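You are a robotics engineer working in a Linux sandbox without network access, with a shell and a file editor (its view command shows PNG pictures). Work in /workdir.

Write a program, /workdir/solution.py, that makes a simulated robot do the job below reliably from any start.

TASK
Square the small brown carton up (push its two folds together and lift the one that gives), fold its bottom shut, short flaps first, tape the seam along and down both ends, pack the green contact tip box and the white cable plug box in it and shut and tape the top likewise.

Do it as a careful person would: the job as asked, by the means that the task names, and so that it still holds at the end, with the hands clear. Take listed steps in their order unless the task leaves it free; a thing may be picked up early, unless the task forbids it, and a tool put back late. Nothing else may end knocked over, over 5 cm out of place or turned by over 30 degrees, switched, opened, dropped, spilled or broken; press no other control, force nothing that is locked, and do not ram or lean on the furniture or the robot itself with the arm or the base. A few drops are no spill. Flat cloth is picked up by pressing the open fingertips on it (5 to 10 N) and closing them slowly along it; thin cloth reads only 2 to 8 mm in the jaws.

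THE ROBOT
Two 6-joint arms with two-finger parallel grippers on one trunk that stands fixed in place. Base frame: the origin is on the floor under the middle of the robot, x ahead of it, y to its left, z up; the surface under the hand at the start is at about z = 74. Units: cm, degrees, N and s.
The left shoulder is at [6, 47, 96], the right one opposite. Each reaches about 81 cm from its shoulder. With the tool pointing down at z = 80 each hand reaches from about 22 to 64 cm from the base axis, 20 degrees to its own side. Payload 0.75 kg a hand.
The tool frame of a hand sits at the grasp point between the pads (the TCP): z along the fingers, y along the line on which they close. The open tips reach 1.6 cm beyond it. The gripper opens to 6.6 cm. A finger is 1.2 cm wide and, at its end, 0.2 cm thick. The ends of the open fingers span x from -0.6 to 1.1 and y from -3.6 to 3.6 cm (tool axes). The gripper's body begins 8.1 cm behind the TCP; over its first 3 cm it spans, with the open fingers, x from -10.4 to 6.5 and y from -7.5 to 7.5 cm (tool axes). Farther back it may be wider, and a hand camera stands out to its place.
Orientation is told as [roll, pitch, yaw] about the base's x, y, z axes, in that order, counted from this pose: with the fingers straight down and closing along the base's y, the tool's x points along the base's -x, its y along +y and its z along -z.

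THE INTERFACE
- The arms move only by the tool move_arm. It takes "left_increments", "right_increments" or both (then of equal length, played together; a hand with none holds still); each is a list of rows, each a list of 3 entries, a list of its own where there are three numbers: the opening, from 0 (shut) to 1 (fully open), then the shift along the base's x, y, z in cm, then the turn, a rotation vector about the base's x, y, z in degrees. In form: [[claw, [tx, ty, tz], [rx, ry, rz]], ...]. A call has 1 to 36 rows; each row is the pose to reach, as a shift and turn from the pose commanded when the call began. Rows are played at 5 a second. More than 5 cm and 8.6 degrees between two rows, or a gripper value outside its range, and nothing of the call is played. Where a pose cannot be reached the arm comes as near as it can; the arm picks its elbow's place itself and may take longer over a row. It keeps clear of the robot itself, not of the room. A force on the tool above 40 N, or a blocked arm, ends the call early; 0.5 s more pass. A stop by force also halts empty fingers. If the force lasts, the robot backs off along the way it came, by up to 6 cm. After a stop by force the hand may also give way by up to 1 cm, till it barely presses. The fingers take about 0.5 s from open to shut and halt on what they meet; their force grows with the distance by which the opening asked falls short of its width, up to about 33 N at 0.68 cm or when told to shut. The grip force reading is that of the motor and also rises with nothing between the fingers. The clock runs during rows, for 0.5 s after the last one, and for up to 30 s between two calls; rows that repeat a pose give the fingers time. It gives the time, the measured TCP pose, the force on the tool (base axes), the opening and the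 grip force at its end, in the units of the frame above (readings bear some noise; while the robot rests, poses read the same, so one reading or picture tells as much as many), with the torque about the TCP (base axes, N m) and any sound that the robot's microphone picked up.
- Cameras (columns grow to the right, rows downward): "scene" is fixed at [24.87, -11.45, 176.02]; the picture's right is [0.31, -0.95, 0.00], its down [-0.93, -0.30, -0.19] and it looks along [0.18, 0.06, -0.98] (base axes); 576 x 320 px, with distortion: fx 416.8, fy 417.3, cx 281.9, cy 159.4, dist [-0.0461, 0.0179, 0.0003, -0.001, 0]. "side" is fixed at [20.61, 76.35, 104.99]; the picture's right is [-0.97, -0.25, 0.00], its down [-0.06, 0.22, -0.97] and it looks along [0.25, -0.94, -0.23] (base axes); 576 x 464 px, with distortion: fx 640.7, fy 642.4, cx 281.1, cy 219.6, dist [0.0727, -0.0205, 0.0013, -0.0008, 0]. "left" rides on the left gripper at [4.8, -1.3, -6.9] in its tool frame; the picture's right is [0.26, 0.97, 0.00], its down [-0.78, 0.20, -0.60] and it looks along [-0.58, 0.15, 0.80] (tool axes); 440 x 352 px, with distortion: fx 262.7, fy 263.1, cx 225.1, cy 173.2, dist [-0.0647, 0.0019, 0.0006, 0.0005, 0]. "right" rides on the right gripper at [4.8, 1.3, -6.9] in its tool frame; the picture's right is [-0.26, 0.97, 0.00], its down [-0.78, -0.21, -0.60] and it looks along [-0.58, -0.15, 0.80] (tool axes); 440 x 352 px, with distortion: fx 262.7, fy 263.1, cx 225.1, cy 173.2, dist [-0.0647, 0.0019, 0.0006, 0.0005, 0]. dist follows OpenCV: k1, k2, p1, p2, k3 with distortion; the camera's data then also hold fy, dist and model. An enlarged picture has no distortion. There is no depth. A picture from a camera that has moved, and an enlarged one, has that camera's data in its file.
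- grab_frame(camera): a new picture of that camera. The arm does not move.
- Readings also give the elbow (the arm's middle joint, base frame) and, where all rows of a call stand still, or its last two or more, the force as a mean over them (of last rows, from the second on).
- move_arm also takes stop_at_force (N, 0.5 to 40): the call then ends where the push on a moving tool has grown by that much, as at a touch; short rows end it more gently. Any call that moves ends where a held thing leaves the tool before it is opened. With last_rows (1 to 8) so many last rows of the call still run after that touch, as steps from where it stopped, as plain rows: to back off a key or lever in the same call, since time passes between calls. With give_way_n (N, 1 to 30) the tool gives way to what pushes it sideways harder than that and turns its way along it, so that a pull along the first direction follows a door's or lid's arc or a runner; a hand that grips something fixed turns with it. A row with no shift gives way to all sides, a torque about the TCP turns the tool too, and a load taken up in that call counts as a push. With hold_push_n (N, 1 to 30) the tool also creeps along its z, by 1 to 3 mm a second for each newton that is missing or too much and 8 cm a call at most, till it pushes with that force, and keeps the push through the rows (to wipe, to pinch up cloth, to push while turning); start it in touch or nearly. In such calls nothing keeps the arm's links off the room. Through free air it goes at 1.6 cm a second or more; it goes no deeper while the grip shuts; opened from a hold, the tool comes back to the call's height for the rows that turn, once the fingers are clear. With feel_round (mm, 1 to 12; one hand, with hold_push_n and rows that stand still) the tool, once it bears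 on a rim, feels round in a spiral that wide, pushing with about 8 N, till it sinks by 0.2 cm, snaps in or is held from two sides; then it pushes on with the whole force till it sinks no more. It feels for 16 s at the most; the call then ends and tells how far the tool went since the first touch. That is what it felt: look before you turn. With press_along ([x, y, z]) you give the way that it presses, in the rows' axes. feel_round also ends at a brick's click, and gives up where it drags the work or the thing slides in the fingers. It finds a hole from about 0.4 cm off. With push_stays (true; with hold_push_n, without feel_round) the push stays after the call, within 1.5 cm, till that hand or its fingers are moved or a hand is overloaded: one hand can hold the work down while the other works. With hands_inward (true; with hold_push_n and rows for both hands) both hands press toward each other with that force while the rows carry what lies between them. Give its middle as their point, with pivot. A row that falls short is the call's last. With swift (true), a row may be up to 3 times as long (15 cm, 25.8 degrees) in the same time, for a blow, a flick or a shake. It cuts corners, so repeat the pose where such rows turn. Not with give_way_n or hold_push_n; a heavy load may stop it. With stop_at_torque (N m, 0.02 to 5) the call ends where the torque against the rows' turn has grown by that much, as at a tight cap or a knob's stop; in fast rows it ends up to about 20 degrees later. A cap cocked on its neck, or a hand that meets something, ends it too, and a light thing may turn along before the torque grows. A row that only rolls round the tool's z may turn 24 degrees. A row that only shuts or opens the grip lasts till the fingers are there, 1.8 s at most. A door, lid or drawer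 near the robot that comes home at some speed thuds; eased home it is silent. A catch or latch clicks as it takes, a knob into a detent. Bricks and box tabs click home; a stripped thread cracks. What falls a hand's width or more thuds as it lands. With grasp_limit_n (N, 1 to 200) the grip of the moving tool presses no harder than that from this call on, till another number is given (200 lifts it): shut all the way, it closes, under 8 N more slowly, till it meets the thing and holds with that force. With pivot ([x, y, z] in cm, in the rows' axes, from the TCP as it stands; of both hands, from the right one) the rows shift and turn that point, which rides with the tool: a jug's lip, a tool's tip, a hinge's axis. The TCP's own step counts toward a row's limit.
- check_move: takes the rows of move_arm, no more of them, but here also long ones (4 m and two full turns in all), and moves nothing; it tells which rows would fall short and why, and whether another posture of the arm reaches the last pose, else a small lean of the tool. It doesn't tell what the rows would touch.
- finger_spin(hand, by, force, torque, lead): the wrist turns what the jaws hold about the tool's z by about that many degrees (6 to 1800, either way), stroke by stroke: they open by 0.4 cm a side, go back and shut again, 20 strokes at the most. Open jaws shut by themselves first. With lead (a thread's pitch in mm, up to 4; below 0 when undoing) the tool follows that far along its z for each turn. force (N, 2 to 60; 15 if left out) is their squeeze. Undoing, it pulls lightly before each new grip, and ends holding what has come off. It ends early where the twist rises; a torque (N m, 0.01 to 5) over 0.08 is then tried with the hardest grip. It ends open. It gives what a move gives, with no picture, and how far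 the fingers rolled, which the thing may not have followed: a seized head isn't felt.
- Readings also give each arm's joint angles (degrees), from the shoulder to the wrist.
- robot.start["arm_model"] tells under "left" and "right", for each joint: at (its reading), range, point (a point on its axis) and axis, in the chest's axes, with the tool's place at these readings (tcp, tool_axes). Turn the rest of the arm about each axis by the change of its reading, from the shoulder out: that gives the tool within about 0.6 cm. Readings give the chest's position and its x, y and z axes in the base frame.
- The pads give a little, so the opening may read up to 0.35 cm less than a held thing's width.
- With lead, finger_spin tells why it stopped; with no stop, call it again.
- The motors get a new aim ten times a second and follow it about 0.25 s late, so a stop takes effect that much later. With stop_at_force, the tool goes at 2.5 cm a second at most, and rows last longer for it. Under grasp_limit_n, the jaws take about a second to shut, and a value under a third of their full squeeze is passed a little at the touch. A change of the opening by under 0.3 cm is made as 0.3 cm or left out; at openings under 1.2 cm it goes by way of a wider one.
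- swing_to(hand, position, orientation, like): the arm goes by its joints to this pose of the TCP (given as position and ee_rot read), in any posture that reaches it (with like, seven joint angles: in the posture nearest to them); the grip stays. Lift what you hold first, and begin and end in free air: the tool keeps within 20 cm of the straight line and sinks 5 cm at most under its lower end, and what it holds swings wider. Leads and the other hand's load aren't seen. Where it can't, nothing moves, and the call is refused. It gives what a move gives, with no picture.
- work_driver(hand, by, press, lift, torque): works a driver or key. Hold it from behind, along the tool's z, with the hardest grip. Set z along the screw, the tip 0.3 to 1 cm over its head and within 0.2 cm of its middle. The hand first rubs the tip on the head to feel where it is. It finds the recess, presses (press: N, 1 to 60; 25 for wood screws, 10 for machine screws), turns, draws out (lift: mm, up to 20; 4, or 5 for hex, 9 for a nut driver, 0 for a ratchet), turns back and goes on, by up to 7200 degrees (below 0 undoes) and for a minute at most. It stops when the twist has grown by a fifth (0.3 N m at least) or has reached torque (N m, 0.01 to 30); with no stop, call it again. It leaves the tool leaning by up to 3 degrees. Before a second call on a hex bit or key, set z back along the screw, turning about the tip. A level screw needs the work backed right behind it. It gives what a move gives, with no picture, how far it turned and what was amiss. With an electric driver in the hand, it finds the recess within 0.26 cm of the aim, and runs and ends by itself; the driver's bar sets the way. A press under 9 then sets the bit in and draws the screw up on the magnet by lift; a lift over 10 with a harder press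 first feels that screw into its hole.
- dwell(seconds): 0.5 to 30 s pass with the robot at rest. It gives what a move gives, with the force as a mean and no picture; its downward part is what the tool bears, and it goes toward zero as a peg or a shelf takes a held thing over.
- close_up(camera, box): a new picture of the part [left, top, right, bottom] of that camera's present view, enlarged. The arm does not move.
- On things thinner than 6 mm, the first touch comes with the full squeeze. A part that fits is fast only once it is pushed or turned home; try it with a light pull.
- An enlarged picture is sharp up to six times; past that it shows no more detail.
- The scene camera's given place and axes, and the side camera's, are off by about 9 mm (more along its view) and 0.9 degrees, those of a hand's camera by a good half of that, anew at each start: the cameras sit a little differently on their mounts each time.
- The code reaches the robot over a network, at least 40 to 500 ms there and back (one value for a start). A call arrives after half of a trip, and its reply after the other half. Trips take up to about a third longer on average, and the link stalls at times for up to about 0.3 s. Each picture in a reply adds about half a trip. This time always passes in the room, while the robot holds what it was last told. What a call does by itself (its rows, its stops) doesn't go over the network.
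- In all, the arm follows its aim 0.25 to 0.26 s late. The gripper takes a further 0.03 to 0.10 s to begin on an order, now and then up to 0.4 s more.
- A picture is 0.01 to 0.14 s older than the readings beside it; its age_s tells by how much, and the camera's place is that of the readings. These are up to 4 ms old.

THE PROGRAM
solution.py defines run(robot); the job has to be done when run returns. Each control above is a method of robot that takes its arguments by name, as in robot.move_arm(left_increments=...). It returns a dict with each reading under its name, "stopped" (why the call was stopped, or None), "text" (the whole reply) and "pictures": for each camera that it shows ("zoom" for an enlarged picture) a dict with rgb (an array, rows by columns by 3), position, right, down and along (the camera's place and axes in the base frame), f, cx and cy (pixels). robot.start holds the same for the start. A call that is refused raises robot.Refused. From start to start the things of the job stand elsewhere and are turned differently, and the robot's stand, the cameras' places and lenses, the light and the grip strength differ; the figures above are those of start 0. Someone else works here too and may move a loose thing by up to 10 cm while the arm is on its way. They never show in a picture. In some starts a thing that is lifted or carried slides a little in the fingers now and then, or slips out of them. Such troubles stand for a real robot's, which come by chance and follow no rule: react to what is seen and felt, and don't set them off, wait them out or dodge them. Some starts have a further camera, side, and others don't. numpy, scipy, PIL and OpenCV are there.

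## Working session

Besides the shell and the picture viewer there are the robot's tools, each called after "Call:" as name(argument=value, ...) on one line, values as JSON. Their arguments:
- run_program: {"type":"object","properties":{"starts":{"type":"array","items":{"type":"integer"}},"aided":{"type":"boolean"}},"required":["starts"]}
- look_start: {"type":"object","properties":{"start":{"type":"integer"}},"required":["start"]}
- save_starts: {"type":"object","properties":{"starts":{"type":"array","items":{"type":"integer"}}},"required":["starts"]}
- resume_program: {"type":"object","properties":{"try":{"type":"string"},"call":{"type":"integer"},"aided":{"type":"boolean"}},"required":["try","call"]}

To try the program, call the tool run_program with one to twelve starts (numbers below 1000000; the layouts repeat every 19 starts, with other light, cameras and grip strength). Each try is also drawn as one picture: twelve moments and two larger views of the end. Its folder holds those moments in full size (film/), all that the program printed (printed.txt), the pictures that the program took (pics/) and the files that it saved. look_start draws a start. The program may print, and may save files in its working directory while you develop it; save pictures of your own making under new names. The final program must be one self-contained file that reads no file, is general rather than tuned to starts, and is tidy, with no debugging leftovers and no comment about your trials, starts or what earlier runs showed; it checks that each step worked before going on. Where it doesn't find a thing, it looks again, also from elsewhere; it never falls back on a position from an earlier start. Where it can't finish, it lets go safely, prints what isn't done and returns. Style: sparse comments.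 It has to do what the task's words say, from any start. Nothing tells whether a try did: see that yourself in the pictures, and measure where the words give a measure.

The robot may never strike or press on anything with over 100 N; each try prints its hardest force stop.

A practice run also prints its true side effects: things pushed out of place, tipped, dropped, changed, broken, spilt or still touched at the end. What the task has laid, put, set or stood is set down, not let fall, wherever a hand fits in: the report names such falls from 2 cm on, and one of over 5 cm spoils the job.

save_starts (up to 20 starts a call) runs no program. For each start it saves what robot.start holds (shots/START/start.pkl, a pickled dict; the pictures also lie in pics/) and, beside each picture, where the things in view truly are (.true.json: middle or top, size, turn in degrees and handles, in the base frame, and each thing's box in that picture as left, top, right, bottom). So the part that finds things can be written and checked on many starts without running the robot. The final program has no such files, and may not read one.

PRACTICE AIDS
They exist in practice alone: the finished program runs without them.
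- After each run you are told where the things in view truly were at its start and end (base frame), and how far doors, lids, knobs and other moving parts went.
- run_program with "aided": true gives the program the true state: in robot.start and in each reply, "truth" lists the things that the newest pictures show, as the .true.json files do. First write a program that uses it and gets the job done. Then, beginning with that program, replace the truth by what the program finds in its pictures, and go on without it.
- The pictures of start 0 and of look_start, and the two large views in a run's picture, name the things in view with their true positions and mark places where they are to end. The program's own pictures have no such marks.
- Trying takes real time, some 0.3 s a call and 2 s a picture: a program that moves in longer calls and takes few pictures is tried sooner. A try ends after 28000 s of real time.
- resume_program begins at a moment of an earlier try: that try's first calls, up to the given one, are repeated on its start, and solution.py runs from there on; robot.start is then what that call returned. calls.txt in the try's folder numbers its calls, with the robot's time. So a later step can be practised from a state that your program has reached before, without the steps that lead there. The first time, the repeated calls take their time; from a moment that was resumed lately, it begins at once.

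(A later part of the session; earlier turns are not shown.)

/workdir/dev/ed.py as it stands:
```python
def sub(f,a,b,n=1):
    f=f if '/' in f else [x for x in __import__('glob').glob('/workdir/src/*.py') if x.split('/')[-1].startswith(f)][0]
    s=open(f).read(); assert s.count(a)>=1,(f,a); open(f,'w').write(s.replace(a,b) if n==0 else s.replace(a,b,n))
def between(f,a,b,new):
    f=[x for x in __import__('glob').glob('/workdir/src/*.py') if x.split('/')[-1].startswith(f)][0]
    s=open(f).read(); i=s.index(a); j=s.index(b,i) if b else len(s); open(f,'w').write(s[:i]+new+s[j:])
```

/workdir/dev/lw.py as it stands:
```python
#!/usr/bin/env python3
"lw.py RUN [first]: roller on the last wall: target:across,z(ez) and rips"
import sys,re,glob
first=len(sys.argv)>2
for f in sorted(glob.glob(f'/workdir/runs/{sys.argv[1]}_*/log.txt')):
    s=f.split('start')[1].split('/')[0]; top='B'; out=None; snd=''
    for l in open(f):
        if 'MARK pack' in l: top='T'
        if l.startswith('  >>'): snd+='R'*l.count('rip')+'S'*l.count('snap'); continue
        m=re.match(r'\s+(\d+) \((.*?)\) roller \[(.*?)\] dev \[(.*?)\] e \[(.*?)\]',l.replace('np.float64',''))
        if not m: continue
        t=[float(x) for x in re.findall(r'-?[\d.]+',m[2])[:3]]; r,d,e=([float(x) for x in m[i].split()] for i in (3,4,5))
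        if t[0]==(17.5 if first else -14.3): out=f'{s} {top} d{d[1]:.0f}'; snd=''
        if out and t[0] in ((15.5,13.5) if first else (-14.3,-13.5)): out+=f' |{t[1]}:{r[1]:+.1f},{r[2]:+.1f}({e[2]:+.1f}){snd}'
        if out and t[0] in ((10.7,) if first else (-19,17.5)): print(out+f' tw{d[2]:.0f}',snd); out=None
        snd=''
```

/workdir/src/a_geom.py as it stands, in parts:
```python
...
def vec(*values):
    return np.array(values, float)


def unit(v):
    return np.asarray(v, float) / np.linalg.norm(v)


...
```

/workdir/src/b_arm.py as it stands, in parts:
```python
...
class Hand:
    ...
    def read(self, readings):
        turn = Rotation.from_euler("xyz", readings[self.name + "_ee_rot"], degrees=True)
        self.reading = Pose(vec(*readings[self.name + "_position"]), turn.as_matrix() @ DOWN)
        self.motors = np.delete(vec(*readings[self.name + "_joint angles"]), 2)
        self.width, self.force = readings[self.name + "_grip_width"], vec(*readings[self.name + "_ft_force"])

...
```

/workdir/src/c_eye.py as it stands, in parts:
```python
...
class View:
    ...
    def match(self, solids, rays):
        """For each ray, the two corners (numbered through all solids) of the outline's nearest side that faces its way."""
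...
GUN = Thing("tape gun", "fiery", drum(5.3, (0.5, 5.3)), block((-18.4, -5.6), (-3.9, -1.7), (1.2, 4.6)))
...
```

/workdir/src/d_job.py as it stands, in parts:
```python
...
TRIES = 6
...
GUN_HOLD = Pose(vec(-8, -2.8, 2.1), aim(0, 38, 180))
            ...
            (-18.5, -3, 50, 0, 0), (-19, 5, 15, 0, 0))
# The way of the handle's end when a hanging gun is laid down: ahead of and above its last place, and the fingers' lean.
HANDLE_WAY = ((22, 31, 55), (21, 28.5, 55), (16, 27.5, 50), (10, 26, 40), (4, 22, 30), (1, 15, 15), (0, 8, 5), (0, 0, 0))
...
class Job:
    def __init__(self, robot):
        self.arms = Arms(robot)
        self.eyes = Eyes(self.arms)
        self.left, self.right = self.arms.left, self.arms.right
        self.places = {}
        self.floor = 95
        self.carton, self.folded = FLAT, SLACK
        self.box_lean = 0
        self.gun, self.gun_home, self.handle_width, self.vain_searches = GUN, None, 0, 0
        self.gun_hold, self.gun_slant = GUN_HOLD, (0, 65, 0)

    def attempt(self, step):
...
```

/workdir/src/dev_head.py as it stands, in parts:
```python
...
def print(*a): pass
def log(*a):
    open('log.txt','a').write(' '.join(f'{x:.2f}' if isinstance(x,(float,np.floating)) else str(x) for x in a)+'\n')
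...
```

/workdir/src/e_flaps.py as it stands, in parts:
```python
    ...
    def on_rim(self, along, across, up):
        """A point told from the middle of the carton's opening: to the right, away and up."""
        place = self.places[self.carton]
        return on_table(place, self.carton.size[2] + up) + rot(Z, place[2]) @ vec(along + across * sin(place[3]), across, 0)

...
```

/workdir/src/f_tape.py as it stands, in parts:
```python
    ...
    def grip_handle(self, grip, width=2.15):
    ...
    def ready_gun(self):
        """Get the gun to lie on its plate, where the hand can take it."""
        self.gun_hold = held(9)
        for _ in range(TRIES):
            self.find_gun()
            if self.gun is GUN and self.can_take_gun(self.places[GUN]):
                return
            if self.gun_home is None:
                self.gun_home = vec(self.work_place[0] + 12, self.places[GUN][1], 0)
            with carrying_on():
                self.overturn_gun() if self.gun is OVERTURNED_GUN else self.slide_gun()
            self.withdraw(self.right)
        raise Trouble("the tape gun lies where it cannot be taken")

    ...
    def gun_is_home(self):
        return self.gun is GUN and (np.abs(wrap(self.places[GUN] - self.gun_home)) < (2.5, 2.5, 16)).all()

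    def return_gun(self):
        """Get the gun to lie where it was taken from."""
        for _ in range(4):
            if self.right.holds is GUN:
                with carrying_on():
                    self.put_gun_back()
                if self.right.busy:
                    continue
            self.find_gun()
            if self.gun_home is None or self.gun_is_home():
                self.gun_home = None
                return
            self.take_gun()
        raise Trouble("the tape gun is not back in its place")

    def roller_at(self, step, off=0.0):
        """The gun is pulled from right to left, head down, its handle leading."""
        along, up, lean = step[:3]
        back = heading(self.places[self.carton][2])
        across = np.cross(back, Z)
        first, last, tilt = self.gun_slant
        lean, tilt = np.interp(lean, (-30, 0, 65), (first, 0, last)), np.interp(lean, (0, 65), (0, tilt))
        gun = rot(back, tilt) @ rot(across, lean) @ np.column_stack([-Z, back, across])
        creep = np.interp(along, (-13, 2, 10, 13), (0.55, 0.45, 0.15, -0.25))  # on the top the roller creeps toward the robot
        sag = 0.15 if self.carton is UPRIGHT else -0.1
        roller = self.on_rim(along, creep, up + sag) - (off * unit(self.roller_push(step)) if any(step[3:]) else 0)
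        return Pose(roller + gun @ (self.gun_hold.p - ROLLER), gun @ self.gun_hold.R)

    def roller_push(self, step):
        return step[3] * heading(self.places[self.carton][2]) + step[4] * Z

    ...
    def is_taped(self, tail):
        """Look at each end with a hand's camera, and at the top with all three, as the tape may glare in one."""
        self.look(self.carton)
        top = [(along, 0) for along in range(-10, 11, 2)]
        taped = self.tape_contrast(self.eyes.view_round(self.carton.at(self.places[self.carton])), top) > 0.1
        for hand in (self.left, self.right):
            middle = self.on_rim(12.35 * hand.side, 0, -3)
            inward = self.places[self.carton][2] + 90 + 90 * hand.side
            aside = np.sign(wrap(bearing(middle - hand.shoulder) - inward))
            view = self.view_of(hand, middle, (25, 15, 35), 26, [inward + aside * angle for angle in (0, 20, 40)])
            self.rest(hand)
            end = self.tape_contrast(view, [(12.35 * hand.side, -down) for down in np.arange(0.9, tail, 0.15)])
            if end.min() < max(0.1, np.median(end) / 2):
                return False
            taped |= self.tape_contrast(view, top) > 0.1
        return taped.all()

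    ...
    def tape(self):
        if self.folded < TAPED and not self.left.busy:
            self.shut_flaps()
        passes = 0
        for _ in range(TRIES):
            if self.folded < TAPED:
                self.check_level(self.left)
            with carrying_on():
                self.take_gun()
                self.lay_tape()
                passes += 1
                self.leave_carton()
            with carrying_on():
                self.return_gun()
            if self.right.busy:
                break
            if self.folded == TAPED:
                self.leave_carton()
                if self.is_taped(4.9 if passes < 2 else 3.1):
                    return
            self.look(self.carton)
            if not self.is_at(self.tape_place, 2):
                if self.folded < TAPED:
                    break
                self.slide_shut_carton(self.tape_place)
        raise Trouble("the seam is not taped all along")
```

Call:
run_program(starts=[808143,901467,568285,750916], aided=true)

```text
start 808143: the program ran to its end; ended at 705 s after 408 calls; force stops 0; side effects: none; picture: runs/118_start808143/film.png
truly, at the start (base frame, cm): small brown carton middle [33.8, -22.6, 74.2], turned -85.0 degrees; green contact tip box middle [30.8, 4.5, 75.7], turned -165.0 degrees; small brown carton inside top [29.3, -23.0, 82.8], turned -85.0 degrees; white cable plug box middle [47.7, 4.1, 76.2], turned -125.0 degrees; small brown carton back wall middle [35.2, -39.5, 75.2], turned to 178.0 degrees (shut 90.0, open 0.0); small brown carton back top flap middle [44.5, -38.8, 75.2], turned to 0.0 degrees (shut 90.0, open 0.0); small brown carton right wall middle [35.4, -43.1, 74.5], turned to 2.0 degrees (shut 90.0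, open 0.0); small brown carton right top flap middle [44.4, -42.3, 74.5], turned to -0.0 degrees (shut 90.0, open 0.0); small brown carton back bottom flap middle [25.8, -40.3, 75.2], turned to 0.0 degrees (shut 90.0, open 0.0); small brown carton front top flap middle [43.1, -21.8, 74.2], turned to 0.0 degrees (shut 90.0, open 0.0); small brown carton left wall middle [33.5, -19.1, 74.9], turned to 2.0 degrees (shut 90.0, open 0.0); small brown carton left top flap middle [42.4, -18.4, 74.9], turned to 0.0 degrees (shut 90.0, open 0.0); small brown carton right bottom flap middle [26.5, -43.8, 74.5], turned to -0.0 degrees (shut 90.0, open 0.0); small brown carton front bottom flap middle [24.4, -23.4, 74.2], turned to 0.0 degrees (shut 90.0, open 0.0); small brown carton left bottom flap middle [24.5, -19.8, 74.9], turned to 0.0 degrees (shut 90.0, open 0.0); red tape gun middle [41.1, -66.6, 76.9], turned -6.0 degrees
truly, at the end (base frame, cm): small brown carton middle [45.0, -9.7, 87.6], turned 132.0 degrees; green contact tip box middle [54.0, 15.8, 75.7], turned 121.0 degrees; small brown carton inside top [38.6, -15.5, 92.1], turned 132.0 degrees; white cable plug box middle [27.2, 15.1, 76.2], turned -123.0 degrees; red tape gun middle [41.6, -67.0, 76.9], turned -6.0 degrees; small brown carton back wall middle [32.0, -21.2, 87.6], turned to 90.9 degrees (shut 90.0, open 0.0); small brown carton back bottom flap middle [35.2, -18.3, 92.7], turned to 90.0 degrees (shut 90.0, open 0.0); small brown carton left bottom flap middle [43.9, -21.2, 92.3], turned to 90.0 degrees (shut 90.0, open 0.0); folded orange t-shirt middle [46.0, 36.6, 76.9], turned -89.0 degrees; small brown carton left wall middle [46.7, -24.5, 87.6], turned to 89.1 degrees (shut 90.0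, open 0.0)
truly, parts that move: small brown carton back wall turns from 90 (shut) to 0 (open) degrees: 178 at the start, 45 to 178 on the way, 90.9 at the end; small brown carton back top flap turns from 90 (shut) to 0 (open) degrees: 0 at the start, -1.3 to 2.9 on the way, 1 at the end; small brown carton right wall turns from 90 (shut) to 0 (open) degrees: 2 at the start, 2 to 135 on the way, 89.1 at the end; small brown carton right top flap turns from 90 (shut) to 0 (open) degrees: -0 at the start, -0 to -0 on the way, 0 at the end; small brown carton back bottom flap turns from 90 (shut) to 0 (open) degrees: 0 at the start, -2.7 to 90.3 on the way, 90 at the end; small brown carton front top flap turns from 90 (shut) to 0 (open) degrees: 0 at the start, 0 to 3.3 on the way, 0.4 at the end; small brown carton left wall turns from 90 (shut) to 0 (open) degrees: 2 at the start, 2 to 135 on the way, 89.1 at the end; small brown carton left top flap turns from 90 (shut) to 0 (open) degrees: 0 at the start, 0 to 0 on the way, 0 at the end

start 901467: the program ran to its end; ended at 748 s after 406 calls; force stops 0; side effects: none; picture: runs/118_start901467/film.png
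truly, at the start (base frame, cm): small brown carton middle [39.8, -21.4, 74.2], turned -73.0 degrees; green contact tip box middle [36.1, 9.2, 75.7], turned 115.0 degrees; small brown carton inside top [35.6, -22.7, 82.8], turned -73.0 degrees; white cable plug box middle [51.3, 10.4, 76.2], turned -111.0 degrees; small brown carton back bottom flap middle [35.7, -40.4, 75.2], turned to 0.0 degrees (shut 90.0, open 0.0); small brown carton back wall middle [44.7, -37.7, 75.2], turned to 178.0 degrees (shut 90.0, open 0.0); small brown carton right bottom flap middle [37.1, -43.6, 74.5], turned to -0.0 degrees (shut 90.0, open 0.0); small brown carton front bottom flap middle [30.8, -24.1, 74.2], turned to 0.0 degrees (shut 90.0, open 0.0); small brown carton right wall middle [45.7, -41.1, 74.5], turned to 2.0 degrees (shut 90.0, open 0.0); small brown carton left bottom flap middle [30.2, -20.6, 74.9], turned to 0.0 degrees (shut 90.0, open 0.0); small brown carton left wall middle [38.8, -18.0, 74.9], turned to 2.0 degrees (shut 90.0, open 0.0); small brown carton back top flap middle [53.7, -35.0, 75.2], turned to 0.0 degrees (shut 90.0, open 0.0); small brown carton right top flap middle [54.3, -38.5, 74.5], turned to -0.0 degrees (shut 90.0, open 0.0); small brown carton front top flap middle [48.8, -18.7, 74.2], turned to 0.0 degrees (shut 90.0, open 0.0); small brown carton left top flap middle [47.4, -15.5, 74.9], turned to 0.0 degrees (shut 90.0, open 0.0); red tape gun middle [44.7, -67.5, 76.9], turned -22.0 degrees
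truly, at the end (base frame, cm): small brown carton middle [45.1, -10.5, 87.6], turned 132.0 degrees; green contact tip box middle [33.6, 16.2, 75.7], turned 120.0 degrees; small brown carton inside top [38.6, -16.3, 92.1], turned 132.0 degrees; white cable plug box middle [56.4, 13.7, 76.2], turned -90.0 degrees; small brown carton back wall middle [32.0, -21.9, 87.6], turned to 90.9 degrees (shut 90.0, open 0.0); small brown carton back bottom flap middle [35.2, -19.0, 92.7], turned to 90.1 degrees (shut 90.0, open 0.0); small brown carton left bottom flap middle [43.8, -22.0, 92.3], turned to 90.0 degrees (shut 90.0, open 0.0); red tape gun middle [45.2, -68.1, 76.9], turned -22.0 degrees; small brown carton left wall middle [46.7, -25.3, 87.6], turned to 89.1 degrees (shut 90.0, open 0.0)
truly, parts that move: small brown carton back bottom flap turns from 90 (shut) to 0 (open) degrees: 0 at the start, -2.6 to 90.3 on the way, 90.1 at the end; small brown carton back wall turns from 90 (shut) to 0 (open) degrees: 178 at the start, 45 to 178 on the way, 90.9 at the end; small brown carton right bottom flap turns from 90 (shut) to 0 (open) degrees: -0 at the start, -0 to 114.7 on the way, 90 at the end; small brown carton front bottom flap turns from 90 (shut) to 0 (open) degrees: 0 at the start, -0.1 to 90.3 on the way, 90.3 at the end; small brown carton right wall turns from 90 (shut) to 0 (open) degrees: 2 at the start, 2 to 135 on the way, 89.1 at the end; small brown carton left bottom flap turns from 90 (shut) to 0 (open) degrees: 0 at the start, 0 to 119.3 on the way, 90 at the end; small brown carton left wall turns from 90 (shut) to 0 (open) degrees: 2 at the start, 2 to 135 on the way, 89.1 at the end; small brown carton back top flap turns from 90 (shut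) to 0 (open) degrees: 0 at the start, -0.8 to 2.8 on the way, 0.8 at the end

start 568285: the program ran to its end; ended at 773 s after 460 calls; force stops 0; side effects: none; picture: runs/118_start568285/film.png
truly, at the start (base frame, cm): small brown carton middle [49.6, -18.6, 74.2], turned -81.0 degrees; green contact tip box middle [44.0, 16.5, 75.7], turned -127.0 degrees; small brown carton inside top [45.2, -19.3, 82.8], turned -81.0 degrees; white cable plug box middle [58.8, 11.3, 76.2], turned 82.0 degrees; small brown carton left bottom flap middle [40.1, -16.5, 74.9], turned to 0.0 degrees (shut 90.0, open 0.0); small brown carton front bottom flap middle [40.3, -20.1, 74.2], turned to 0.0 degrees (shut 90.0, open 0.0); small brown carton left wall middle [49.0, -15.1, 74.9], turned to 2.0 degrees (shut 90.0, open 0.0); small brown carton back bottom flap middle [43.0, -36.8, 75.2], turned to 0.0 degrees (shut 90.0, open 0.0); small brown carton right bottom flap middle [44.0, -40.2, 74.5], turned to -0.0 degrees (shut 90.0, open 0.0); small brown carton left top flap middle [57.9, -13.7, 74.9], turned to 0.0 degrees (shut 90.0, open 0.0); small brown carton back wall middle [52.3, -35.3, 75.2], turned to 178.0 degrees (shut 90.0, open 0.0); small brown carton front top flap middle [58.8, -17.1, 74.2], turned to 0.0 degrees (shut 90.0, open 0.0); small brown carton right wall middle [52.8, -38.8, 74.5], turned to 2.0 degrees (shut 90.0, open 0.0); folded orange t-shirt middle [56.0, 41.6, 76.9], turned -89.0 degrees
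truly, at the end (base frame, cm): small brown carton middle [49.1, -9.4, 87.6], turned 132.0 degrees; green contact tip box middle [39.5, 21.8, 75.7], turned -126.0 degrees; small brown carton inside top [42.7, -15.2, 92.1], turned 132.0 degrees; white cable plug box middle [55.6, 15.0, 76.2], turned 105.0 degrees; small brown carton back wall middle [35.9, -20.6, 87.6], turned to 92.1 degrees (shut 90.0, open 0.0); small brown carton back bottom flap middle [39.1, -17.7, 92.7], turned to 90.1 degrees (shut 90.0, open 0.0); red tape gun middle [51.3, -61.9, 76.9], turned 18.0 degrees
truly, parts that move: small brown carton left bottom flap turns from 90 (shut) to 0 (open) degrees: 0 at the start, 0 to 118.6 on the way, 90 at the end; small brown carton front bottom flap turns from 90 (shut) to 0 (open) degrees: 0 at the start, -0.5 to 90.3 on the way, 90.3 at the end; small brown carton left wall turns from 90 (shut) to 0 (open) degrees: 2 at the start, 2 to 135 on the way, 87.9 at the end; small brown carton back bottom flap turns from 90 (shut) to 0 (open) degrees: 0 at the start, -2.7 to 90.3 on the way, 90.1 at the end; small brown carton right bottom flap turns from 90 (shut) to 0 (open) degrees: -0 at the start, -0 to 116.1 on the way, 90 at the end; small brown carton left top flap turns from 90 (shut) to 0 (open) degrees: 0 at the start, 0 to 0 on the way, 0 at the end; small brown carton back wall turns from 90 (shut) to 0 (open) degrees: 178 at the start, 45 to 178 on the way, 92.1 at the end; small brown carton front top flap turns from 90 (shut) to 0 (open) degrees: 0 at the start, -0.9 to 1.9 on the way, 0.7 at the end

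start 750916: the program ran to its end; ended at 747 s after 418 calls; force stops 0; side effects: none; picture: runs/118_start750916/film.png
truly, at the start (base frame, cm): small brown carton middle [50.1, -22.5, 74.2], turned -84.0 degrees; green contact tip box middle [42.6, 16.6, 75.7], turned -147.0 degrees; small brown carton inside top [45.7, -23.0, 82.8], turned -84.0 degrees; white cable plug box middle [57.3, 8.2, 76.2], turned 55.0 degrees; small brown carton left bottom flap middle [40.8, -20.0, 74.9], turned to 0.0 degrees (shut 90.0, open 0.0); small brown carton front bottom flap middle [40.8, -23.5, 74.2], turned to 0.0 degrees (shut 90.0, open 0.0); small brown carton left wall middle [49.8, -19.0, 74.9], turned to 2.0 degrees (shut 90.0, open 0.0); small brown carton back bottom flap middle [42.6, -40.4, 75.2], turned to 0.0 degrees (shut 90.0, open 0.0); small brown carton right bottom flap middle [43.3, -43.9, 74.5], turned to -0.0 degrees (shut 90.0, open 0.0); small brown carton back wall middle [51.9, -39.4, 75.2], turned to 178.0 degrees (shut 90.0, open 0.0); small brown carton left top flap middle [58.7, -18.1, 74.9], turned to 0.0 degrees (shut 90.0, open 0.0); small brown carton front top flap middle [59.5, -21.6, 74.2], turned to 0.0 degrees (shut 90.0, open 0.0); small brown carton right wall middle [52.3, -42.9, 74.5], turned to 2.0 degrees (shut 90.0, open 0.0); small brown carton back top flap middle [61.2, -38.5, 75.2], turned to 0.0 degrees (shut 90.0, open 0.0)
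truly, at the end (base frame, cm): small brown carton middle [49.2, -8.3, 87.6], turned 131.0 degrees; green contact tip box middle [37.7, 22.1, 75.7], turned -164.0 degrees; small brown carton inside top [42.7, -14.0, 92.1], turned 131.0 degrees; white cable plug box middle [54.5, 19.1, 76.2], turned 76.0 degrees; small brown carton back wall middle [36.0, -19.5, 87.6], turned to 91.1 degrees (shut 90.0, open 0.0); small brown carton back bottom flap middle [39.2, -16.6, 92.7], turned to 90.1 degrees (shut 90.0, open 0.0); red tape gun middle [52.0, -57.4, 76.9], turned -10.0 degrees
truly, parts that move: small brown carton left bottom flap turns from 90 (shut) to 0 (open) degrees: 0 at the start, 0 to 118 on the way, 90 at the end; small brown carton front bottom flap turns from 90 (shut) to 0 (open) degrees: 0 at the start, -0.7 to 90.3 on the way, 90.3 at the end; small brown carton left wall turns from 90 (shut) to 0 (open) degrees: 2 at the start, 2 to 135 on the way, 88.9 at the end; small brown carton back bottom flap turns from 90 (shut) to 0 (open) degrees: 0 at the start, -2.6 to 90.3 on the way, 90.1 at the end; small brown carton right bottom flap turns from 90 (shut) to 0 (open) degrees: -0 at the start, -0 to 113 on the way, 90 at the end; small brown carton back wall turns from 90 (shut) to 0 (open) degrees: 178 at the start, 45 to 178 on the way, 91.1 at the end; small brown carton left top flap turns from 90 (shut) to 0 (open) degrees: 0 at the start, 0 to 0 on the way, 0 at the end; small brown carton front top flap turns from 90 (shut) to 0 (open) degrees: 0 at the start, -2.2 to 2.8 on the way, 0.3 at the end
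```

```bash
cd /workdir; dev/lw.py 118; dev/lw.py 118 first; grep -h "taped?\|RETRY\|hold \|tilt " runs/118_*/log.txt | cut -c1-150; echo; sed -n '/(-12.7\|(-14.3, -0.3/,/taped?/p' runs/118_start808143/log.txt | cut -c1-170 | head -30; echo; dev/lw.py 105 | cut -c1-150
```

```text
568285 B d-1 |9.0:+0.9,-0.1(-0.1) |-0.3:+0.9,-0.9(-0.9)R |-1.9:+0.6,-2.3(-0.7)R |-3.5:+0.7,-3.5(+0.0)R tw-2 S
750916 B d12 |9.0:+0.1,-0.9(-0.9) |-0.3:-0.1,-1.4(-0.7)R |-1.9:+0.0,-2.4(-0.1) |-1.9:+0.2,-3.5(-0.6)R |-3.5:+0.3,-5.2(-0.6) |-3.5:+0.2,-5.4(-0.8) |-3.5:+0.2,-5.5(-0.7) tw-6 S
808143 B d8 |9.0:-0.6,-0.7(+0.1) |-0.3:-0.7,-2.2(-0.4)R |-1.9:-1.0,-3.7(-0.0)R |-3.5:-1.1,-5.2(+0.4) |-3.5:-1.1,-5.5(+0.4) |-3.5:-1.7,-6.6(-0.3) tw-6 S
901467 B d8 |9.0:+0.2,-0.3(+0.2) |-0.3:+0.1,-2.0(-0.4)R |-1.9:+0.1,-3.3(+0.0) |-1.9:-0.3,-4.1(-0.3)R |-3.5:-0.2,-5.3(+0.2) |-3.5:-0.5,-6.3(-0.4) |-3.5:-0.7,-6.2(-0.5) tw-7 S
568285 B d2 |9.0:+0.9,-3.7(-0.1) |-4.1:+0.8,-3.7(+0.2)R |-2.3:+0.8,-2.2(+0.2)R |-0.4:+0.7,-0.2(+0.4)R tw1 
750916 B d12 |9.0:+0.2,-3.9(+0.5) |-4.1:+0.1,-4.6(+0.1)R |-2.3:-0.0,-3.1(+0.1)R |-0.4:+0.1,-1.4(+0.1)R tw2 
808143 B d10 |9.0:+0.4,-4.7(+0.1) |-4.1:+0.1,-5.0(+0.2)R |-2.3:-0.2,-3.4(+0.4)R |-0.4:-0.1,-1.8(+0.4) |-0.4:-0.1,-1.9(+0.3) |-0.4:-0.0,-2.0(+0.3) tw1 
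901467 B d11 |9.0:+0.1,-4.3(-0.1) |-4.1:+0.0,-4.6(-0.1) |-4.1:-0.1,-5.2(-0.0) |-4.1:-0.1,-5.7(-0.0) |-2.3:+0.0,-3.8(+0.1) |-2.3:-0.1,-3.8(+0.1)R |-0.4:-0.0,-1.6(+0.4) |-0.4:-0.0,-2.3(+0.0) |-0.4:-0.1,-2.1(-0.1)R tw1 
  tilt (-30, 65, 0) 20.91
  hold [-3.18  0.11 -0.48  0.73] [1.14 0.89 0.52 0.25] 0.62
  hold [-3.18  0.11 -0.48  0.73] [1.14 0.89 0.52 0.25] 0.62
  tilt (-30, 65, 0) 25
  RETRY a thing slipped out of the fingers return_gun>put_gun_back>_travel2>travel>move>_play2>play
  taped? True
  tilt (-30, 65, 0) 5.53
  hold [11.25 -0.84 -0.35  0.17] [0.29 0.51 0.26 0.04] 0.72
  hold [11.32 -0.86 -0.36  0.16] [0.2  0.2  0.13 0.04] 0.83
  tilt (-30, 63, 8) 14.55
  taped? True
  tilt (-30, 65, 0) 25
  hold [ 9.38 -1.84  0.02 -0.3 ] [0.14 0.33 0.06 0.03] 0.94
  hold [ 9.28 -0.67  0.1  -0.31] [0.13 0.21 0.07 0.03] 0.91
  tilt (-30, 65, 0) 25
  taped? True
  tilt (-30, 65, 0) 25
  hold [10.81 -0.01 -0.58 -0.31] [0.37 0.94 0.21 0.07] 0.75
  hold [ 9.54 -0.67 -0.42 -0.05] [0.17 0.34 0.12 0.03] 0.79
  tilt (-30, 65, 0) 20.93
  taped? True

   367 (-14.3, -0.3) roller [-13.8  -0.7  -0.4] dev [-0.  9.  0.] e [-0.2 -0.   0.5] w 2.18 c [ 38.5 -15.4 132. ] lag [ 0.2 -0.1  1. ]
  >> 368 heard: rip
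   369 (-14.3, 9) roller [-13.6  -0.6  -0.7] dev [-0.  8. -1.] e [-0.1  0.1  0.1] w 2.20 c [ 38.5 -15.4 132. ] lag [ 0.7 -0.2  1.2]
  >> 370 heard: rip
   371 (-13.5, -0.3, 0, array([0., 0., 0.])) roller [-13.6  -0.7  -2.2] dev [ 0.  7. -7.] e [ 0.   0.1 -0.4] w 2.34 c [ 38.5 -15.4 132. ] lag [ 1.5 -1.   3.7]
  >> 372 heard: rip
   373 (-13.5, -1.9, np.float64(0.1), array([-0.1, -0.1,  0.1])) roller [-13.8  -1.   -3.7] dev [ 3.  6. -8.] e [ 0.1 -0.1 -0. ] w 2.36 c [ 38.5 -15.4 132. ] lag [ 1.3 -0
   375 (-13.5, -3.5, np.float64(0.2), array([-0.1, -0.1,  0. ])) roller [-13.8  -1.1  -5.2] dev [ 2.  6. -8.] e [-0.  -0.1  0.4] w 2.38 c [ 38.5 -15.4 132. ] lag [ 1.4 -0
   377 (-13.5, -3.5, np.float64(0.5), array([-0.1, -0.1, -0.2])) roller [-13.8  -1.1  -5.5] dev [ 3.  5. -8.] e [-0.   0.   0.4] w 2.38 c [ 38.5 -15.4 132. ] lag [ 1.4 -0
   379 (-13.5, -3.5, np.float64(0.8), array([-0.1, -0.1, -0.3])) roller [-14.   -1.7  -6.6] dev [  4.   3. -10.] e [-0.1  0.1 -0.3] w 2.41 c [ 38.5 -15.4 132. ] lag [ 1.5
  >> 380 heard: snap
   381 (-19, 5) roller [-19.5  -0.1   3.5] dev [-0. 10. -6.] e [ 0.3  0.  -0.7] w 2.29 c [ 38.5 -15.4 132. ] lag [ 0.2 -1.1  3.3]
  see 398 tape  2 [ 45.  -66.8  -7.1] [-0.1 -0.5 -1.1]
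  see 398 tape  2 [ 45.3 -67.3  14.6] [ 3.7 -0.3 20.6]
  see 398 tape  2 [ 45.2 -69.2   8.1] [ 3.6 -2.2 14.1]
  see 398 tape  2 [ 44.3 -67.2 -37.7] [  2.7  -0.2 -31.7]
  see 398 tape  2 [  44.5  -62.9 -167.3] [ 2.9  4.1 18.7]
  gun lies 0 [ 45.01 -66.79  -7.08] {'name': 'red tape gun', 'centre': [41.6, -67.0, 76.9], 'size': [30.7, 12.5, 5.8], 'yaw': -6.0, 'tilt': 0, 'foot_top_z': [74.0, 79.8],
  see 400 carto 1 [ 38.6 -15.9 -47.9   0.9  90.   90.   90.   90. ] [ 0.2 -0.5  0.1]
  tape [0.31 0.34 0.37 0.38 0.41 0.43 0.44 0.45 0.47 0.48 0.48]
  tape (np.float64(0.48), np.float64(0.49), np.int64(21))
  tape [0.27 0.26 0.27 0.28 0.28 0.29 0.29 0.28 0.28 0.27 0.28]
  tape (np.float64(0.41), np.float64(0.42), np.int64(10))
  tape [0.09 0.05 0.02 0.01 0.03 0.05 0.09 0.16 0.23 0.31 0.37]
  taped? True

58 B d10 |-0.1:+0.1,+0.1(+0.5) |-0.1:+0.2,-0.8(-0.4)R |-1.9:+0.2,-1.5(+0.4)R |-3.7:+0.0,-3.6(+0.4)R tw-2 S
58 T d1 |-0.1:+0.5,+0.5(+0.7) |-0.1:+0.7,+1.1(+0.8)R |-1.9:+0.7,+1.1(+2.5) |-1.9:+0.7,+1.2(+2.6) |-1.9:+0.3,+1.2(+2.8) |-3.7:+0.4,+1.1(+3.4) |-3.7:-0.
58 T d10 |-0.1:+0.6,+0.7(+0.8) |-0.1:+0.2,-0.4(+0.2)R |-1.9:+0.3,-1.2(+1.1) |-1.9:+0.1,-2.8(+0.3)R |-3.7:+0.1,-3.7(+1.1)R tw-4 S
59 B d10 |-0.1:+0.5,-0.3(+0.2) |-0.1:+0.3,-1.0(-0.2)R |-1.9:+0.3,-2.1(+0.3)R |-3.7:+0.6,-4.1(+0.5)R tw-2 S
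59 T d13 |-0.1:+0.4,+0.5(+0.7) |-0.1:+0.3,-0.3(-0.1)R |-1.9:+0.3,-1.2(+0.8) |-1.9:+0.3,-2.1(+0.7)R |-3.7:+0.6,-4.1(+0.6)R tw-2 S
60 B d3 |-0.1:+0.6,+1.1(+1.0) |-0.1:+0.7,+1.8(+1.2) |-0.1:+0.7,+1.7(+1.5)R tw0 S
60 B d6 |-0.1:+0.3,+1.0(+1.1) |-0.1:+0.4,+1.1(+0.8) |-0.1:+0.5,+1.8(+1.3) tw0 S
60 B d2 |-0.1:+0.3,+0.4(+0.6) |-0.1:+0.2,-0.6(-0.1)R |-1.9:+0.3,-1.8(+0.8)R |-3.7:+0.2,-3.6(+1.1)R tw-4 S
60 T d1 |-0.1:+0.4,+1.1(+1.1) |-0.1:+0.4,+1.0(+0.8) |-0.1:+0.3,+1.1(+1.3) |-0.1:+0.5,+1.0(+1.7) |-1.9:+0.3,+1.1(+3.0) |-1.9:-0.3,+1.0(+2.9) |-1.9:-0.3
62 B d10 |-0.1:-0.2,+0.3(+0.9) |-0.1:-0.4,-1.8(-0.2)R |-1.9:-0.2,-3.1(+0.3) |-1.9:-0.2,-3.7(-0.1)R |-3.7:-0.1,-5.1(+0.4) |-3.7:-0.2,-5.5(+0.2) |-3.7:-
62 T d9 |-0.1:-0.3,+0.3(+0.4) |-0.1:-0.4,-1.3(-0.5)R |-1.9:-0.1,-2.3(+0.6) |-1.9:-0.1,-3.7(-0.2)R |-3.7:-0.1,-4.5(+0.6) |-3.7:-0.5,-5.4(+0.1)RS tw-6 S
63 B d12 |-0.1:+0.1,+0.4(+0.7) |-0.1:+0.3,-0.8(-0.3)R |-1.9:+0.3,-2.4(-0.2)R |-3.7:+0.3,-3.5(+0.7)R tw-3 S
63 T d11 |-0.1:-0.3,+0.4(+0.5) |-0.1:-0.5,-1.0(-0.4)R |-1.9:-0.2,-1.7(+0.7)R |-3.7:-0.1,-3.8(+0.7)R tw-2 S
65 B d11 |-0.1:+0.6,+0.7(+1.4) |-0.1:+0.6,-0.8(+0.1)R |-1.9:+0.7,-2.5(+0.4) |-1.9:+0.6,-3.2(+0.2) |-1.9:+0.8,-3.5(+0.2)R |-3.7:+0.8,-4.4(+1.1) |-3.7:+
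65 T d12 |-0.1:+0.3,+0.2(+0.5) |-0.1:+0.1,-1.2(-0.5)R |-1.9:+0.3,-2.7(-0.3) |-1.9:+0.5,-3.3(-0.4)R |-3.7:+0.5,-4.2(+0.6)R tw-6 S
66 B d14 |-0.1:-0.2,+0.3(+0.8) |-0.1:-0.2,-1.5(-0.2)R |-1.9:+0.1,-3.0(+0.3) |-1.9:+0.1,-3.9(-0.2)R |-3.7:+0.1,-4.8(+0.3) |-3.7:+0.1,-5.4(-0.1) |-3.7:+
66 T d12 |-0.1:-0.2,-0.0(+0.4) |-0.1:-0.5,-1.0(-0.6)R |-1.9:-0.2,-2.3(+0.1)R |-3.7:-0.1,-4.2(+0.2)R tw-3 S
67 B d9 |-0.1:-0.1,-0.2(+0.4) |-0.1:-0.2,-1.1(-0.3)R |-1.9:+0.0,-2.6(-0.1) |-1.9:-0.0,-3.0(-0.2) |-1.9:+0.2,-3.4(-0.1) |-3.7:-0.0,-5.1(+0.5)R tw-5 S
67 T d12 |-0.1:+0.0,+0.4(+0.6) |-0.1:-0.1,-0.9(-0.0)R |-1.9:+0.2,-2.2(+0.7)R |-3.7:+0.4,-4.4(+0.7)R tw-3 S
68 B d10 |-0.1:+0.5,-0.1(+0.2) |-0.1:+0.7,-2.1(-0.6)R |-1.9:+0.7,-3.3(-0.3) |-1.9:+0.6,-3.5(-0.4)R |-3.7:+0.6,-4.6(+0.3)R tw-6 S
68 T d8 |-0.1:+0.4,+0.8(+0.5) |-0.1:+0.5,+0.4(+0.3)R |-1.9:-0.3,-1.6(+0.6) |-1.9:-0.8,-2.3(+0.4) |-1.9:-1.3,-3.8(-0.2) |-3.7:-1.3,-4.7(+0.5) |-3.7:-1.
71 B d-0 |-0.1:-0.1,-0.2(+0.2) |-0.1:+0.0,-0.8(-0.2)R |-1.9:+0.1,-1.6(+0.6)R |-3.7:+0.2,-3.8(+0.6)R tw-1 S
71 T d2 |-0.1:+1.2,-0.1(+0.3) |-0.1:+0.8,-1.1(-0.4)R |-1.9:+1.2,-1.4(+0.7) |-1.9:+1.1,-2.3(+0.6)R |-3.7:+1.0,-3.9(+0.6) |-3.7:+1.0,-4.8(-0.0)RRS tw-3 
72 B d12 |-0.1:+0.3,-0.3(+0.3) |-0.1:+0.1,-1.5(-0.5)R |-1.9:+0.4,-2.2(+0.5)R |-3.7:+0.7,-4.2(+0.5) |-3.7:+0.8,-4.9(+0.3)R tw-4 S
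72 T d10 |-0.1:+0.1,+0.2(+0.7) |-0.1:+0.1,-1.2(+0.1)R |-1.9:+0.3,-2.6(+0.9)R |-3.7:+0.6,-4.9(+0.8)RRS tw-4 S
75 B d4 |-0.1:+0.1,-0.1(+0.3) |-0.1:+0.1,-1.1(-0.3)R |-1.9:+0.4,-1.7(+0.6) |-1.9:+0.4,-2.3(+0.4)R |-3.7:+0.1,-3.6(+0.7) |-3.7:+0.1,-3.9(+0.5)R tw-2 S
75 T d8 |-0.1:+0.2,+0.4(+0.3) |-0.1:-0.0,-0.4(-0.4)R |-1.9:+0.1,-1.2(+0.6) |-1.9:+0.2,-1.8(+0.5)R |-3.7:+0.1,-3.7(+0.5)R tw-2 S
```

```bash
cd /workdir; cat > /tmp/tw.py <<'EOF'
import re,glob
rows=[]
for f in sorted(sum((glob.glob(f'runs/{r}_*/log.txt') for r in (105,106,108,109,110,118)),[])):
    s=f.split('/')[1].replace('_start','/'); top='B'; cur=None; snd=''
    for l in open(f):
        if 'MARK pack' in l: top='T'
        if l.startswith('  >>'): snd+='R'*l.count('rip')+'S'*l.count('snap'); continue
        m=re.match(r'\s+(\d+) \((.*?)\) roller \[(.*?)\] dev \[(.*?)\] e \[(.*?)\] w ([\d.]+)',l.replace('np.float64',''))
        if not m: continue
        t=[float(x) for x in re.findall(r'-?[\d.]+',m[2])[:3]]; r,d,e=([float(x) for x in m[i].split()] for i in (3,4,5)); w=float(m[6])
        if t[0]==-14.3 and t[1]==9: cur=dict(s=s+top,a=r[0],z=r[2],w0=w,tw0=d[2],pre=snd,st=[])
        elif cur and t[0]==-13.5: cur['st'].append(f"{r[0]:.1f},{r[2]:+.1f} t{d[2]:.0f} {w-cur['w0']:+.2f}{snd}")
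        elif cur: rows.append(cur); cur=None
        snd=''
for c in sorted(rows,key=lambda c:-c['a']): print(f"{c['s']:12}{c['a']:.1f} {c['z']:+.1f} t{c['tw0']:.0f} {c['pre']:2}|",' | '.join(c['st'][:1]+c['st'][-1:]),len(c['st']))
EOF
python3 /tmp/tw.py
```

```text
118/808143B -13.6 -0.7 t-1 R | -13.6,-2.2 t-7 +0.14R | -14.0,-6.6 t-10 +0.21 5
106/660188B -13.8 -0.8 t0   | -13.6,-1.9 t-3 +0.08R | -13.6,-6.2 t-8 +0.22 7
106/808291B -13.8 -0.2 t-1   | -13.8,-2.2 t-7 +0.17R | -13.9,-5.8 t-10 +0.25 5
108/162265B -13.8 -0.3 t-1   | -13.8,-1.4 t-3 +0.04R | -13.7,-4.4 t-4 +0.06R 3
108/264689B -13.8 -1.0 t-2 R | -14.1,-2.8 t-8 +0.16R | -14.2,-6.0 t-11 +0.27 7
108/264689B -13.8 -0.9 t-2 R | -13.9,-2.9 t-10 +0.26R | -13.8,-6.4 t-11 +0.31 5
108/333679B -13.8 +0.0 t1   | -13.8,-1.5 t-5 +0.08R | -13.8,-3.9 t-6 +0.10R 5
109/315125B -13.8 -0.2 t1   | -13.8,-2.2 t-6 +0.15R | -13.8,-6.2 t-9 +0.26 5
106/921490B -13.9 -1.3 t-0   | -13.9,-1.8 t-4 +0.06R | -13.8,-5.4 t-6 +0.12 6
108/264689T -13.9 +0.3 t0   | -13.7,-1.2 t-3 +0.06R | -13.8,-4.2 t-5 +0.09R 3
108/382989B -13.9 -0.8 t-0 R | -13.8,-1.6 t-3 +0.03R | -13.7,-5.2 t-6 +0.13 7
109/315125T -13.9 +0.1 t1   | -14.1,-2.0 t-6 +0.15R | -14.0,-4.9 t-8 +0.26RS 4
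109/333679B -13.9 -0.3 t1   | -13.7,-0.7 t-3 +0.06R | -13.7,-4.6 t-3 +0.06R 4
109/424805B -13.9 -0.1 t1   | -13.6,-1.9 t-3 +0.03R | -13.5,-3.8 t-6 +0.14R 5
118/750916B -13.9 -0.9 t1   | -13.7,-1.4 t-2 +0.03R | -13.7,-5.5 t-7 +0.18 6
106/808291T -14.0 +0.4 t-0   | -14.0,-2.0 t-8 +0.20R | -14.1,-5.9 t-12 +0.34 7
106/808291T -14.0 +0.3 t0   | -14.1,-2.0 t-7 +0.14R | -14.0,-4.7 t-8 +0.26RS 5
109/333679T -14.0 -0.2 t1   | -13.9,-1.5 t-4 +0.08R | -14.0,-3.9 t-5 +0.13R 5
106/775809B -14.1 +0.1 t0   | -13.7,-0.9 t-2 +0.04R | -13.6,-4.0 t-3 +0.05R 4
106/923837B -14.1 -0.3 t-0   | -13.7,-1.3 t-3 +0.07R | -13.7,-5.2 t-7 +0.14R 3
108/611997B -14.2 +0.1 t-0   | -13.8,-1.1 t-3 +0.05R | -13.8,-5.4 t-7 +0.20 7
106/310300B -14.3 -0.1 t-0   | -13.8,-1.1 t-2 +0.03R | -13.9,-3.9 t-4 +0.03R 4
106/36306B  -14.3 +0.3 t0   | -13.7,-0.9 t-2 +0.03R | -13.6,-3.5 t-3 +0.05R 3
108/611997T -14.3 +0.6 t0   | -13.7,-0.8 t-4 +0.07R | -13.7,-4.0 t-5 +0.12R 3
108/780225T -14.3 -0.4 t1   | -14.1,-1.4 t-2 +0.04R | -14.0,-4.0 t-2 +0.04R 3
109/200138B -14.3 +0.2 t0   | -13.7,-0.8 t-2 +0.03R | -13.7,-4.4 t-4 +0.07R 4
109/315125T -14.3 -0.6 t0   | -14.0,-2.2 t-5 +0.11R | -13.9,-4.7 t-6 +0.15RS 5
109/424805T -14.3 +0.2 t1   | -13.9,-0.9 t-2 +0.03R | -13.7,-4.1 t-4 +0.07R 4
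118/901467B -14.3 -0.3 t-1   | -13.7,-2.0 t-6 +0.15R | -13.8,-6.2 t-11 +0.31 6
106/318253B -14.4 +0.1 t-0   | -13.6,-1.2 t-2 +0.02R | -13.5,-3.4 t-3 +0.05R 3
106/36306T  -14.4 -0.2 t-0   | -14.0,-1.4 t-3 +0.07R | -14.0,-4.1 t-6 +0.14R 3
108/315125B -14.4 -0.3 t1   | -13.9,-1.7 t-3 +0.04R | -13.8,-5.3 t-6 +0.15 5
108/780225B -14.4 -1.1 t1   | -13.7,-1.6 t-1 +0.04R | -13.7,-4.0 t-3 +0.08R 5
109/200138T -14.4 +0.8 t0   | -14.0,+0.4 t-1 +0.00R | -13.9,-3.6 t-3 +0.06R 5
109/611997B -14.4 -0.9 t0   | -13.8,-1.4 t-3 +0.03R | -13.7,-5.3 t-6 +0.16 6
109/780225T -14.4 -0.2 t2   | -14.0,-1.1 t-1 +0.00R | -14.1,-3.8 t-2 +0.00R 3
106/310300T -14.5 +0.3 t-0   | -14.0,-0.8 t-3 +0.03R | -13.8,-3.7 t-5 +0.06R 5
106/812092T -14.5 -0.2 t1   | -13.8,-1.1 t-2 +0.03R | -13.8,-3.8 t-4 +0.06R 3
106/923837T -14.5 +0.3 t0   | -14.1,-1.2 t-5 +0.09R | -14.0,-4.3 t-6 +0.11R 3
109/780225B -14.5 -0.8 t2   | -13.7,-1.7 t0 +0.00R | -13.7,-5.5 t-5 +0.12 7
106/660188T -14.6 -0.3 t-0   | -14.0,-1.5 t-3 +0.05R | -14.0,-4.8 t-6 +0.12RS 6
106/812092B -14.6 -0.6 t0   | -13.7,-1.2 t-1 +0.03R | -13.7,-3.6 t-1 +0.03R 3
108/200138B -14.6 -0.3 t-0   | -13.8,-1.0 t-1 +0.00R | -13.7,-3.8 t-2 +0.03R 5
109/611997T -14.6 +0.1 t-0   | -13.9,-1.1 t-4 +0.07R | -14.0,-4.5 t-7 +0.16R 3
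106/775809T -14.7 -0.1 t-1   | -13.9,-0.9 t-2 +0.04R | -13.9,-3.9 t-3 +0.05R 5
108/162265T -14.7 +0.3 t0   | -13.9,-0.6 t-2 +0.02R | -13.9,-3.4 t-2 +0.02R 3
108/382989T -14.7 +0.3 t0   | -13.8,-0.6 t-2 +0.03R | -13.8,-3.6 t-3 +0.06R 3
106/318253T -14.8 -0.6 t-2   | -13.9,-1.6 t-3 +0.03R | -13.8,-3.6 t-6 +0.12R 5
108/921490B -14.8 -1.0 t1   | -13.7,-0.8 t0 +0.00R | -13.7,-3.6 t-1 +0.00R 3
108/921490T -14.8 +0.5 t0 R | -13.9,-0.8 t-2 +0.03 | -13.6,-4.3 t-3 +0.06R 6
118/568285B -14.8 -0.1 t0   | -13.8,-0.9 t-1 +0.00R | -13.6,-3.5 t-3 +0.06R 3
106/859928B -14.9 +0.1 t-0   | -13.7,-0.4 t-1 +0.01R | -13.7,-3.8 t-3 +0.01R 3
106/446618B -15.1 -0.7 t2   | -13.8,-0.5 t1 +0.00R | -13.8,-3.9 t0 +0.00R 3
106/579992B -15.1 -0.4 t0   | -13.9,-1.2 t-1 +0.00R | -13.8,-3.8 t-2 +0.03R 3
106/579992T -15.1 -0.3 t1   | -14.0,-1.0 t-1 +0.00R | -13.8,-3.5 t-2 +0.03R 3
106/446618T -15.2 -0.1 t2   | -13.9,-0.7 t1 +0.01R | -14.0,-3.8 t-1 +0.03R 3
106/859928T -15.2 -0.1 t-0   | -13.8,-0.8 t-2 +0.01R | -13.8,-3.7 t-3 +0.05R 4
```

```bash
cd /workdir; cat > /tmp/e3.py <<'EOF'
exec(open('dev/ed.py').read())
sub('d_','''# The way of the handle's end when''','''# Each time a tail of tape comes out short, the roller takes the next of these aims at that wall: outward, across and up.
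WALL_AIMS = ((0, 0, 0), (0.4, 0.55, 0), (0, -0.55, -0.3), (0, 0, -0.7))
# The way of the handle's end when''')
sub('d_','''        self.gun, self.gun_home, self.handle_width, self.vain_searches = GUN, None, 0, 0
        self.gun_hold, self.gun_slant = GUN_HOLD, (0, 65, 0)
''','''        self.gun, self.gun_home, self.gun_taken, self.vain_searches = GUN, None, False, 0
        self.gun_hold, self.gun_slant, self.handle_width = GUN_HOLD, (0, 65, 0), 0
        self.short_tails = {"left": 0, "right": 0}
''')
sub('f_','''                self.gun_home = vec(self.work_place[0] + 12, self.places[GUN][1], 0)
''','''                self.gun_home = vec(self.work_place[0] + 12, self.places[GUN][1], 0)
            self.gun_taken = True
''')
sub('f_','''        if self.gun_home is None:
            self.gun_home = self.places[GUN]
        self.grip_handle(grip)
''','''        if self.gun_home is None or not (self.gun_taken or self.gun_is_home()):
            self.gun_home = self.places[GUN]
        self.gun_taken = True
        self.grip_handle(grip)
''')
sub('f_','''            if self.gun_home is None or self.gun_is_home():
                self.gun_home = None
                return
''','''            if not self.gun_taken or self.gun_is_home():
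                self.gun_taken = False
                return
''')
sub('f_','''        roller = self.on_rim(along, creep, up + sag) - (off * unit(self.roller_push(step)) if any(step[3:]) else 0)
''','''        misses = self.short_tails["right" if along > 0 else "left"] if abs(along) > 13 else 0
        out, aside, higher = WALL_AIMS[misses % len(WALL_AIMS)]
        roller = self.on_rim(along + np.sign(along) * out, creep + aside, up + sag + higher)
        if any(step[3:]):
            roller -= off * unit(self.roller_push(step))
''')
sub('f_','''            if end.min() < max(0.1, np.median(end) / 2):
                return False
''','''            if end.min() < max(0.1, np.median(end) / 2):
                self.short_tails[hand.name] += int(end[0] > 0.1)
                return False
''')
sub('f_','''        passes = 0
        for _ in range(TRIES):
''','''        for tail in (4.9, 4.9, 4.9, 3.1, 3.1, 3.1):
''')
sub('f_','''                passes += 1
''','')
sub('f_','''self.is_taped(4.9 if passes < 2 else 3.1)''','''self.is_taped(tail)''')
EOF
python3 /tmp/e3.py; sed -n '/^def restore/,/^def run/p' src/dev_head.py | cut -c1-200; sed -n '/^def mark/,/^def /p' src/dev_head.py | cut -c1-200;  sed -n '350,362p' runs/117_start808143/calls.txt; grep MARK runs/118_start808143/log.txt | cut -c1-80
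```

```text
def restore(robot,b):
    hs,cor,o,d,n,rips,sizes=undump(b); job=Job.__new__(Job); job.gun=GUN; job.flaps_knocked=False; job.__dict__.update(d); job.gun_slant=(0,65,0)
    for bx,s in zip(BOXES,sorted(sizes,key=lambda s:s[0])): bx.__init__(bx.name,bx.colour,*s)
    A=job.arms=Arms.__new__(Arms); A.robot=Spy(robot,n); A.rips=rips
    for x in hs:
        h=Hand.__new__(Hand); h.__dict__.update(x); setattr(A,h.name,h); setattr(job,h.name,h)
    E=job.eyes=Eyes.__new__(Eyes); E.arms=A; E.corrections,E.calibrated=cor; v=View.__new__(View); v.__dict__.update(o); E.overhead=('scene',v,None); return job
def mark(name):
    JOB.arms.robot.dwell(seconds=0.5)
    open(f'state_{name}.bin','wb').write(dump(JOB)); log('MARK',name,JOB.arms.robot.n)
def pick(robot):
    S=robot.start
    if 'arm_model' in S and S.get('clock',0)==0: return next((p for p in PLANS if not p[1]),PLANS[0])
    def far(p):
        hs,_,o,*_=undump(base64.b64decode(p[1]))
        if 'left_joint angles' in S: return sum(np.abs(np.delete(S[h['name']+'_joint angles'],2)-h['motors']).sum() for h in hs)
        c=vec(*next(iter(S['pictures'].values()))['position']); return min(np.linalg.norm(c-o['position']),*(np.linalg.norm(c-h['reading'][0]) for h in hs))
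    return min((p for p in PLANS if p[1]),key=far)
def run(robot):
def mark(name):
    JOB.arms.robot.dwell(seconds=0.5)
    open(f'state_{name}.bin','wb').write(dump(JOB)); log('MARK',name,JOB.arms.robot.n)
def pick(robot):
350 744.0 s move_arm
351 747.9 s move_arm
352 751.2 s move_arm
353 751.3 s close_up
354 753.3 s move_arm
355 753.4 s close_up
356 755.6 s move_arm
357 757.1 s move_arm
358 758.1 s move_arm
359 759.4 s move_arm
360 760.7 s move_arm
361 761.8 s move_arm
362 762.8 s move_arm
MARK survey 47
MARK clear_boxes 83
MARK square_up 161
MARK stand_up 183
MARK shut_flaps 299
MARK one_pass 408
```

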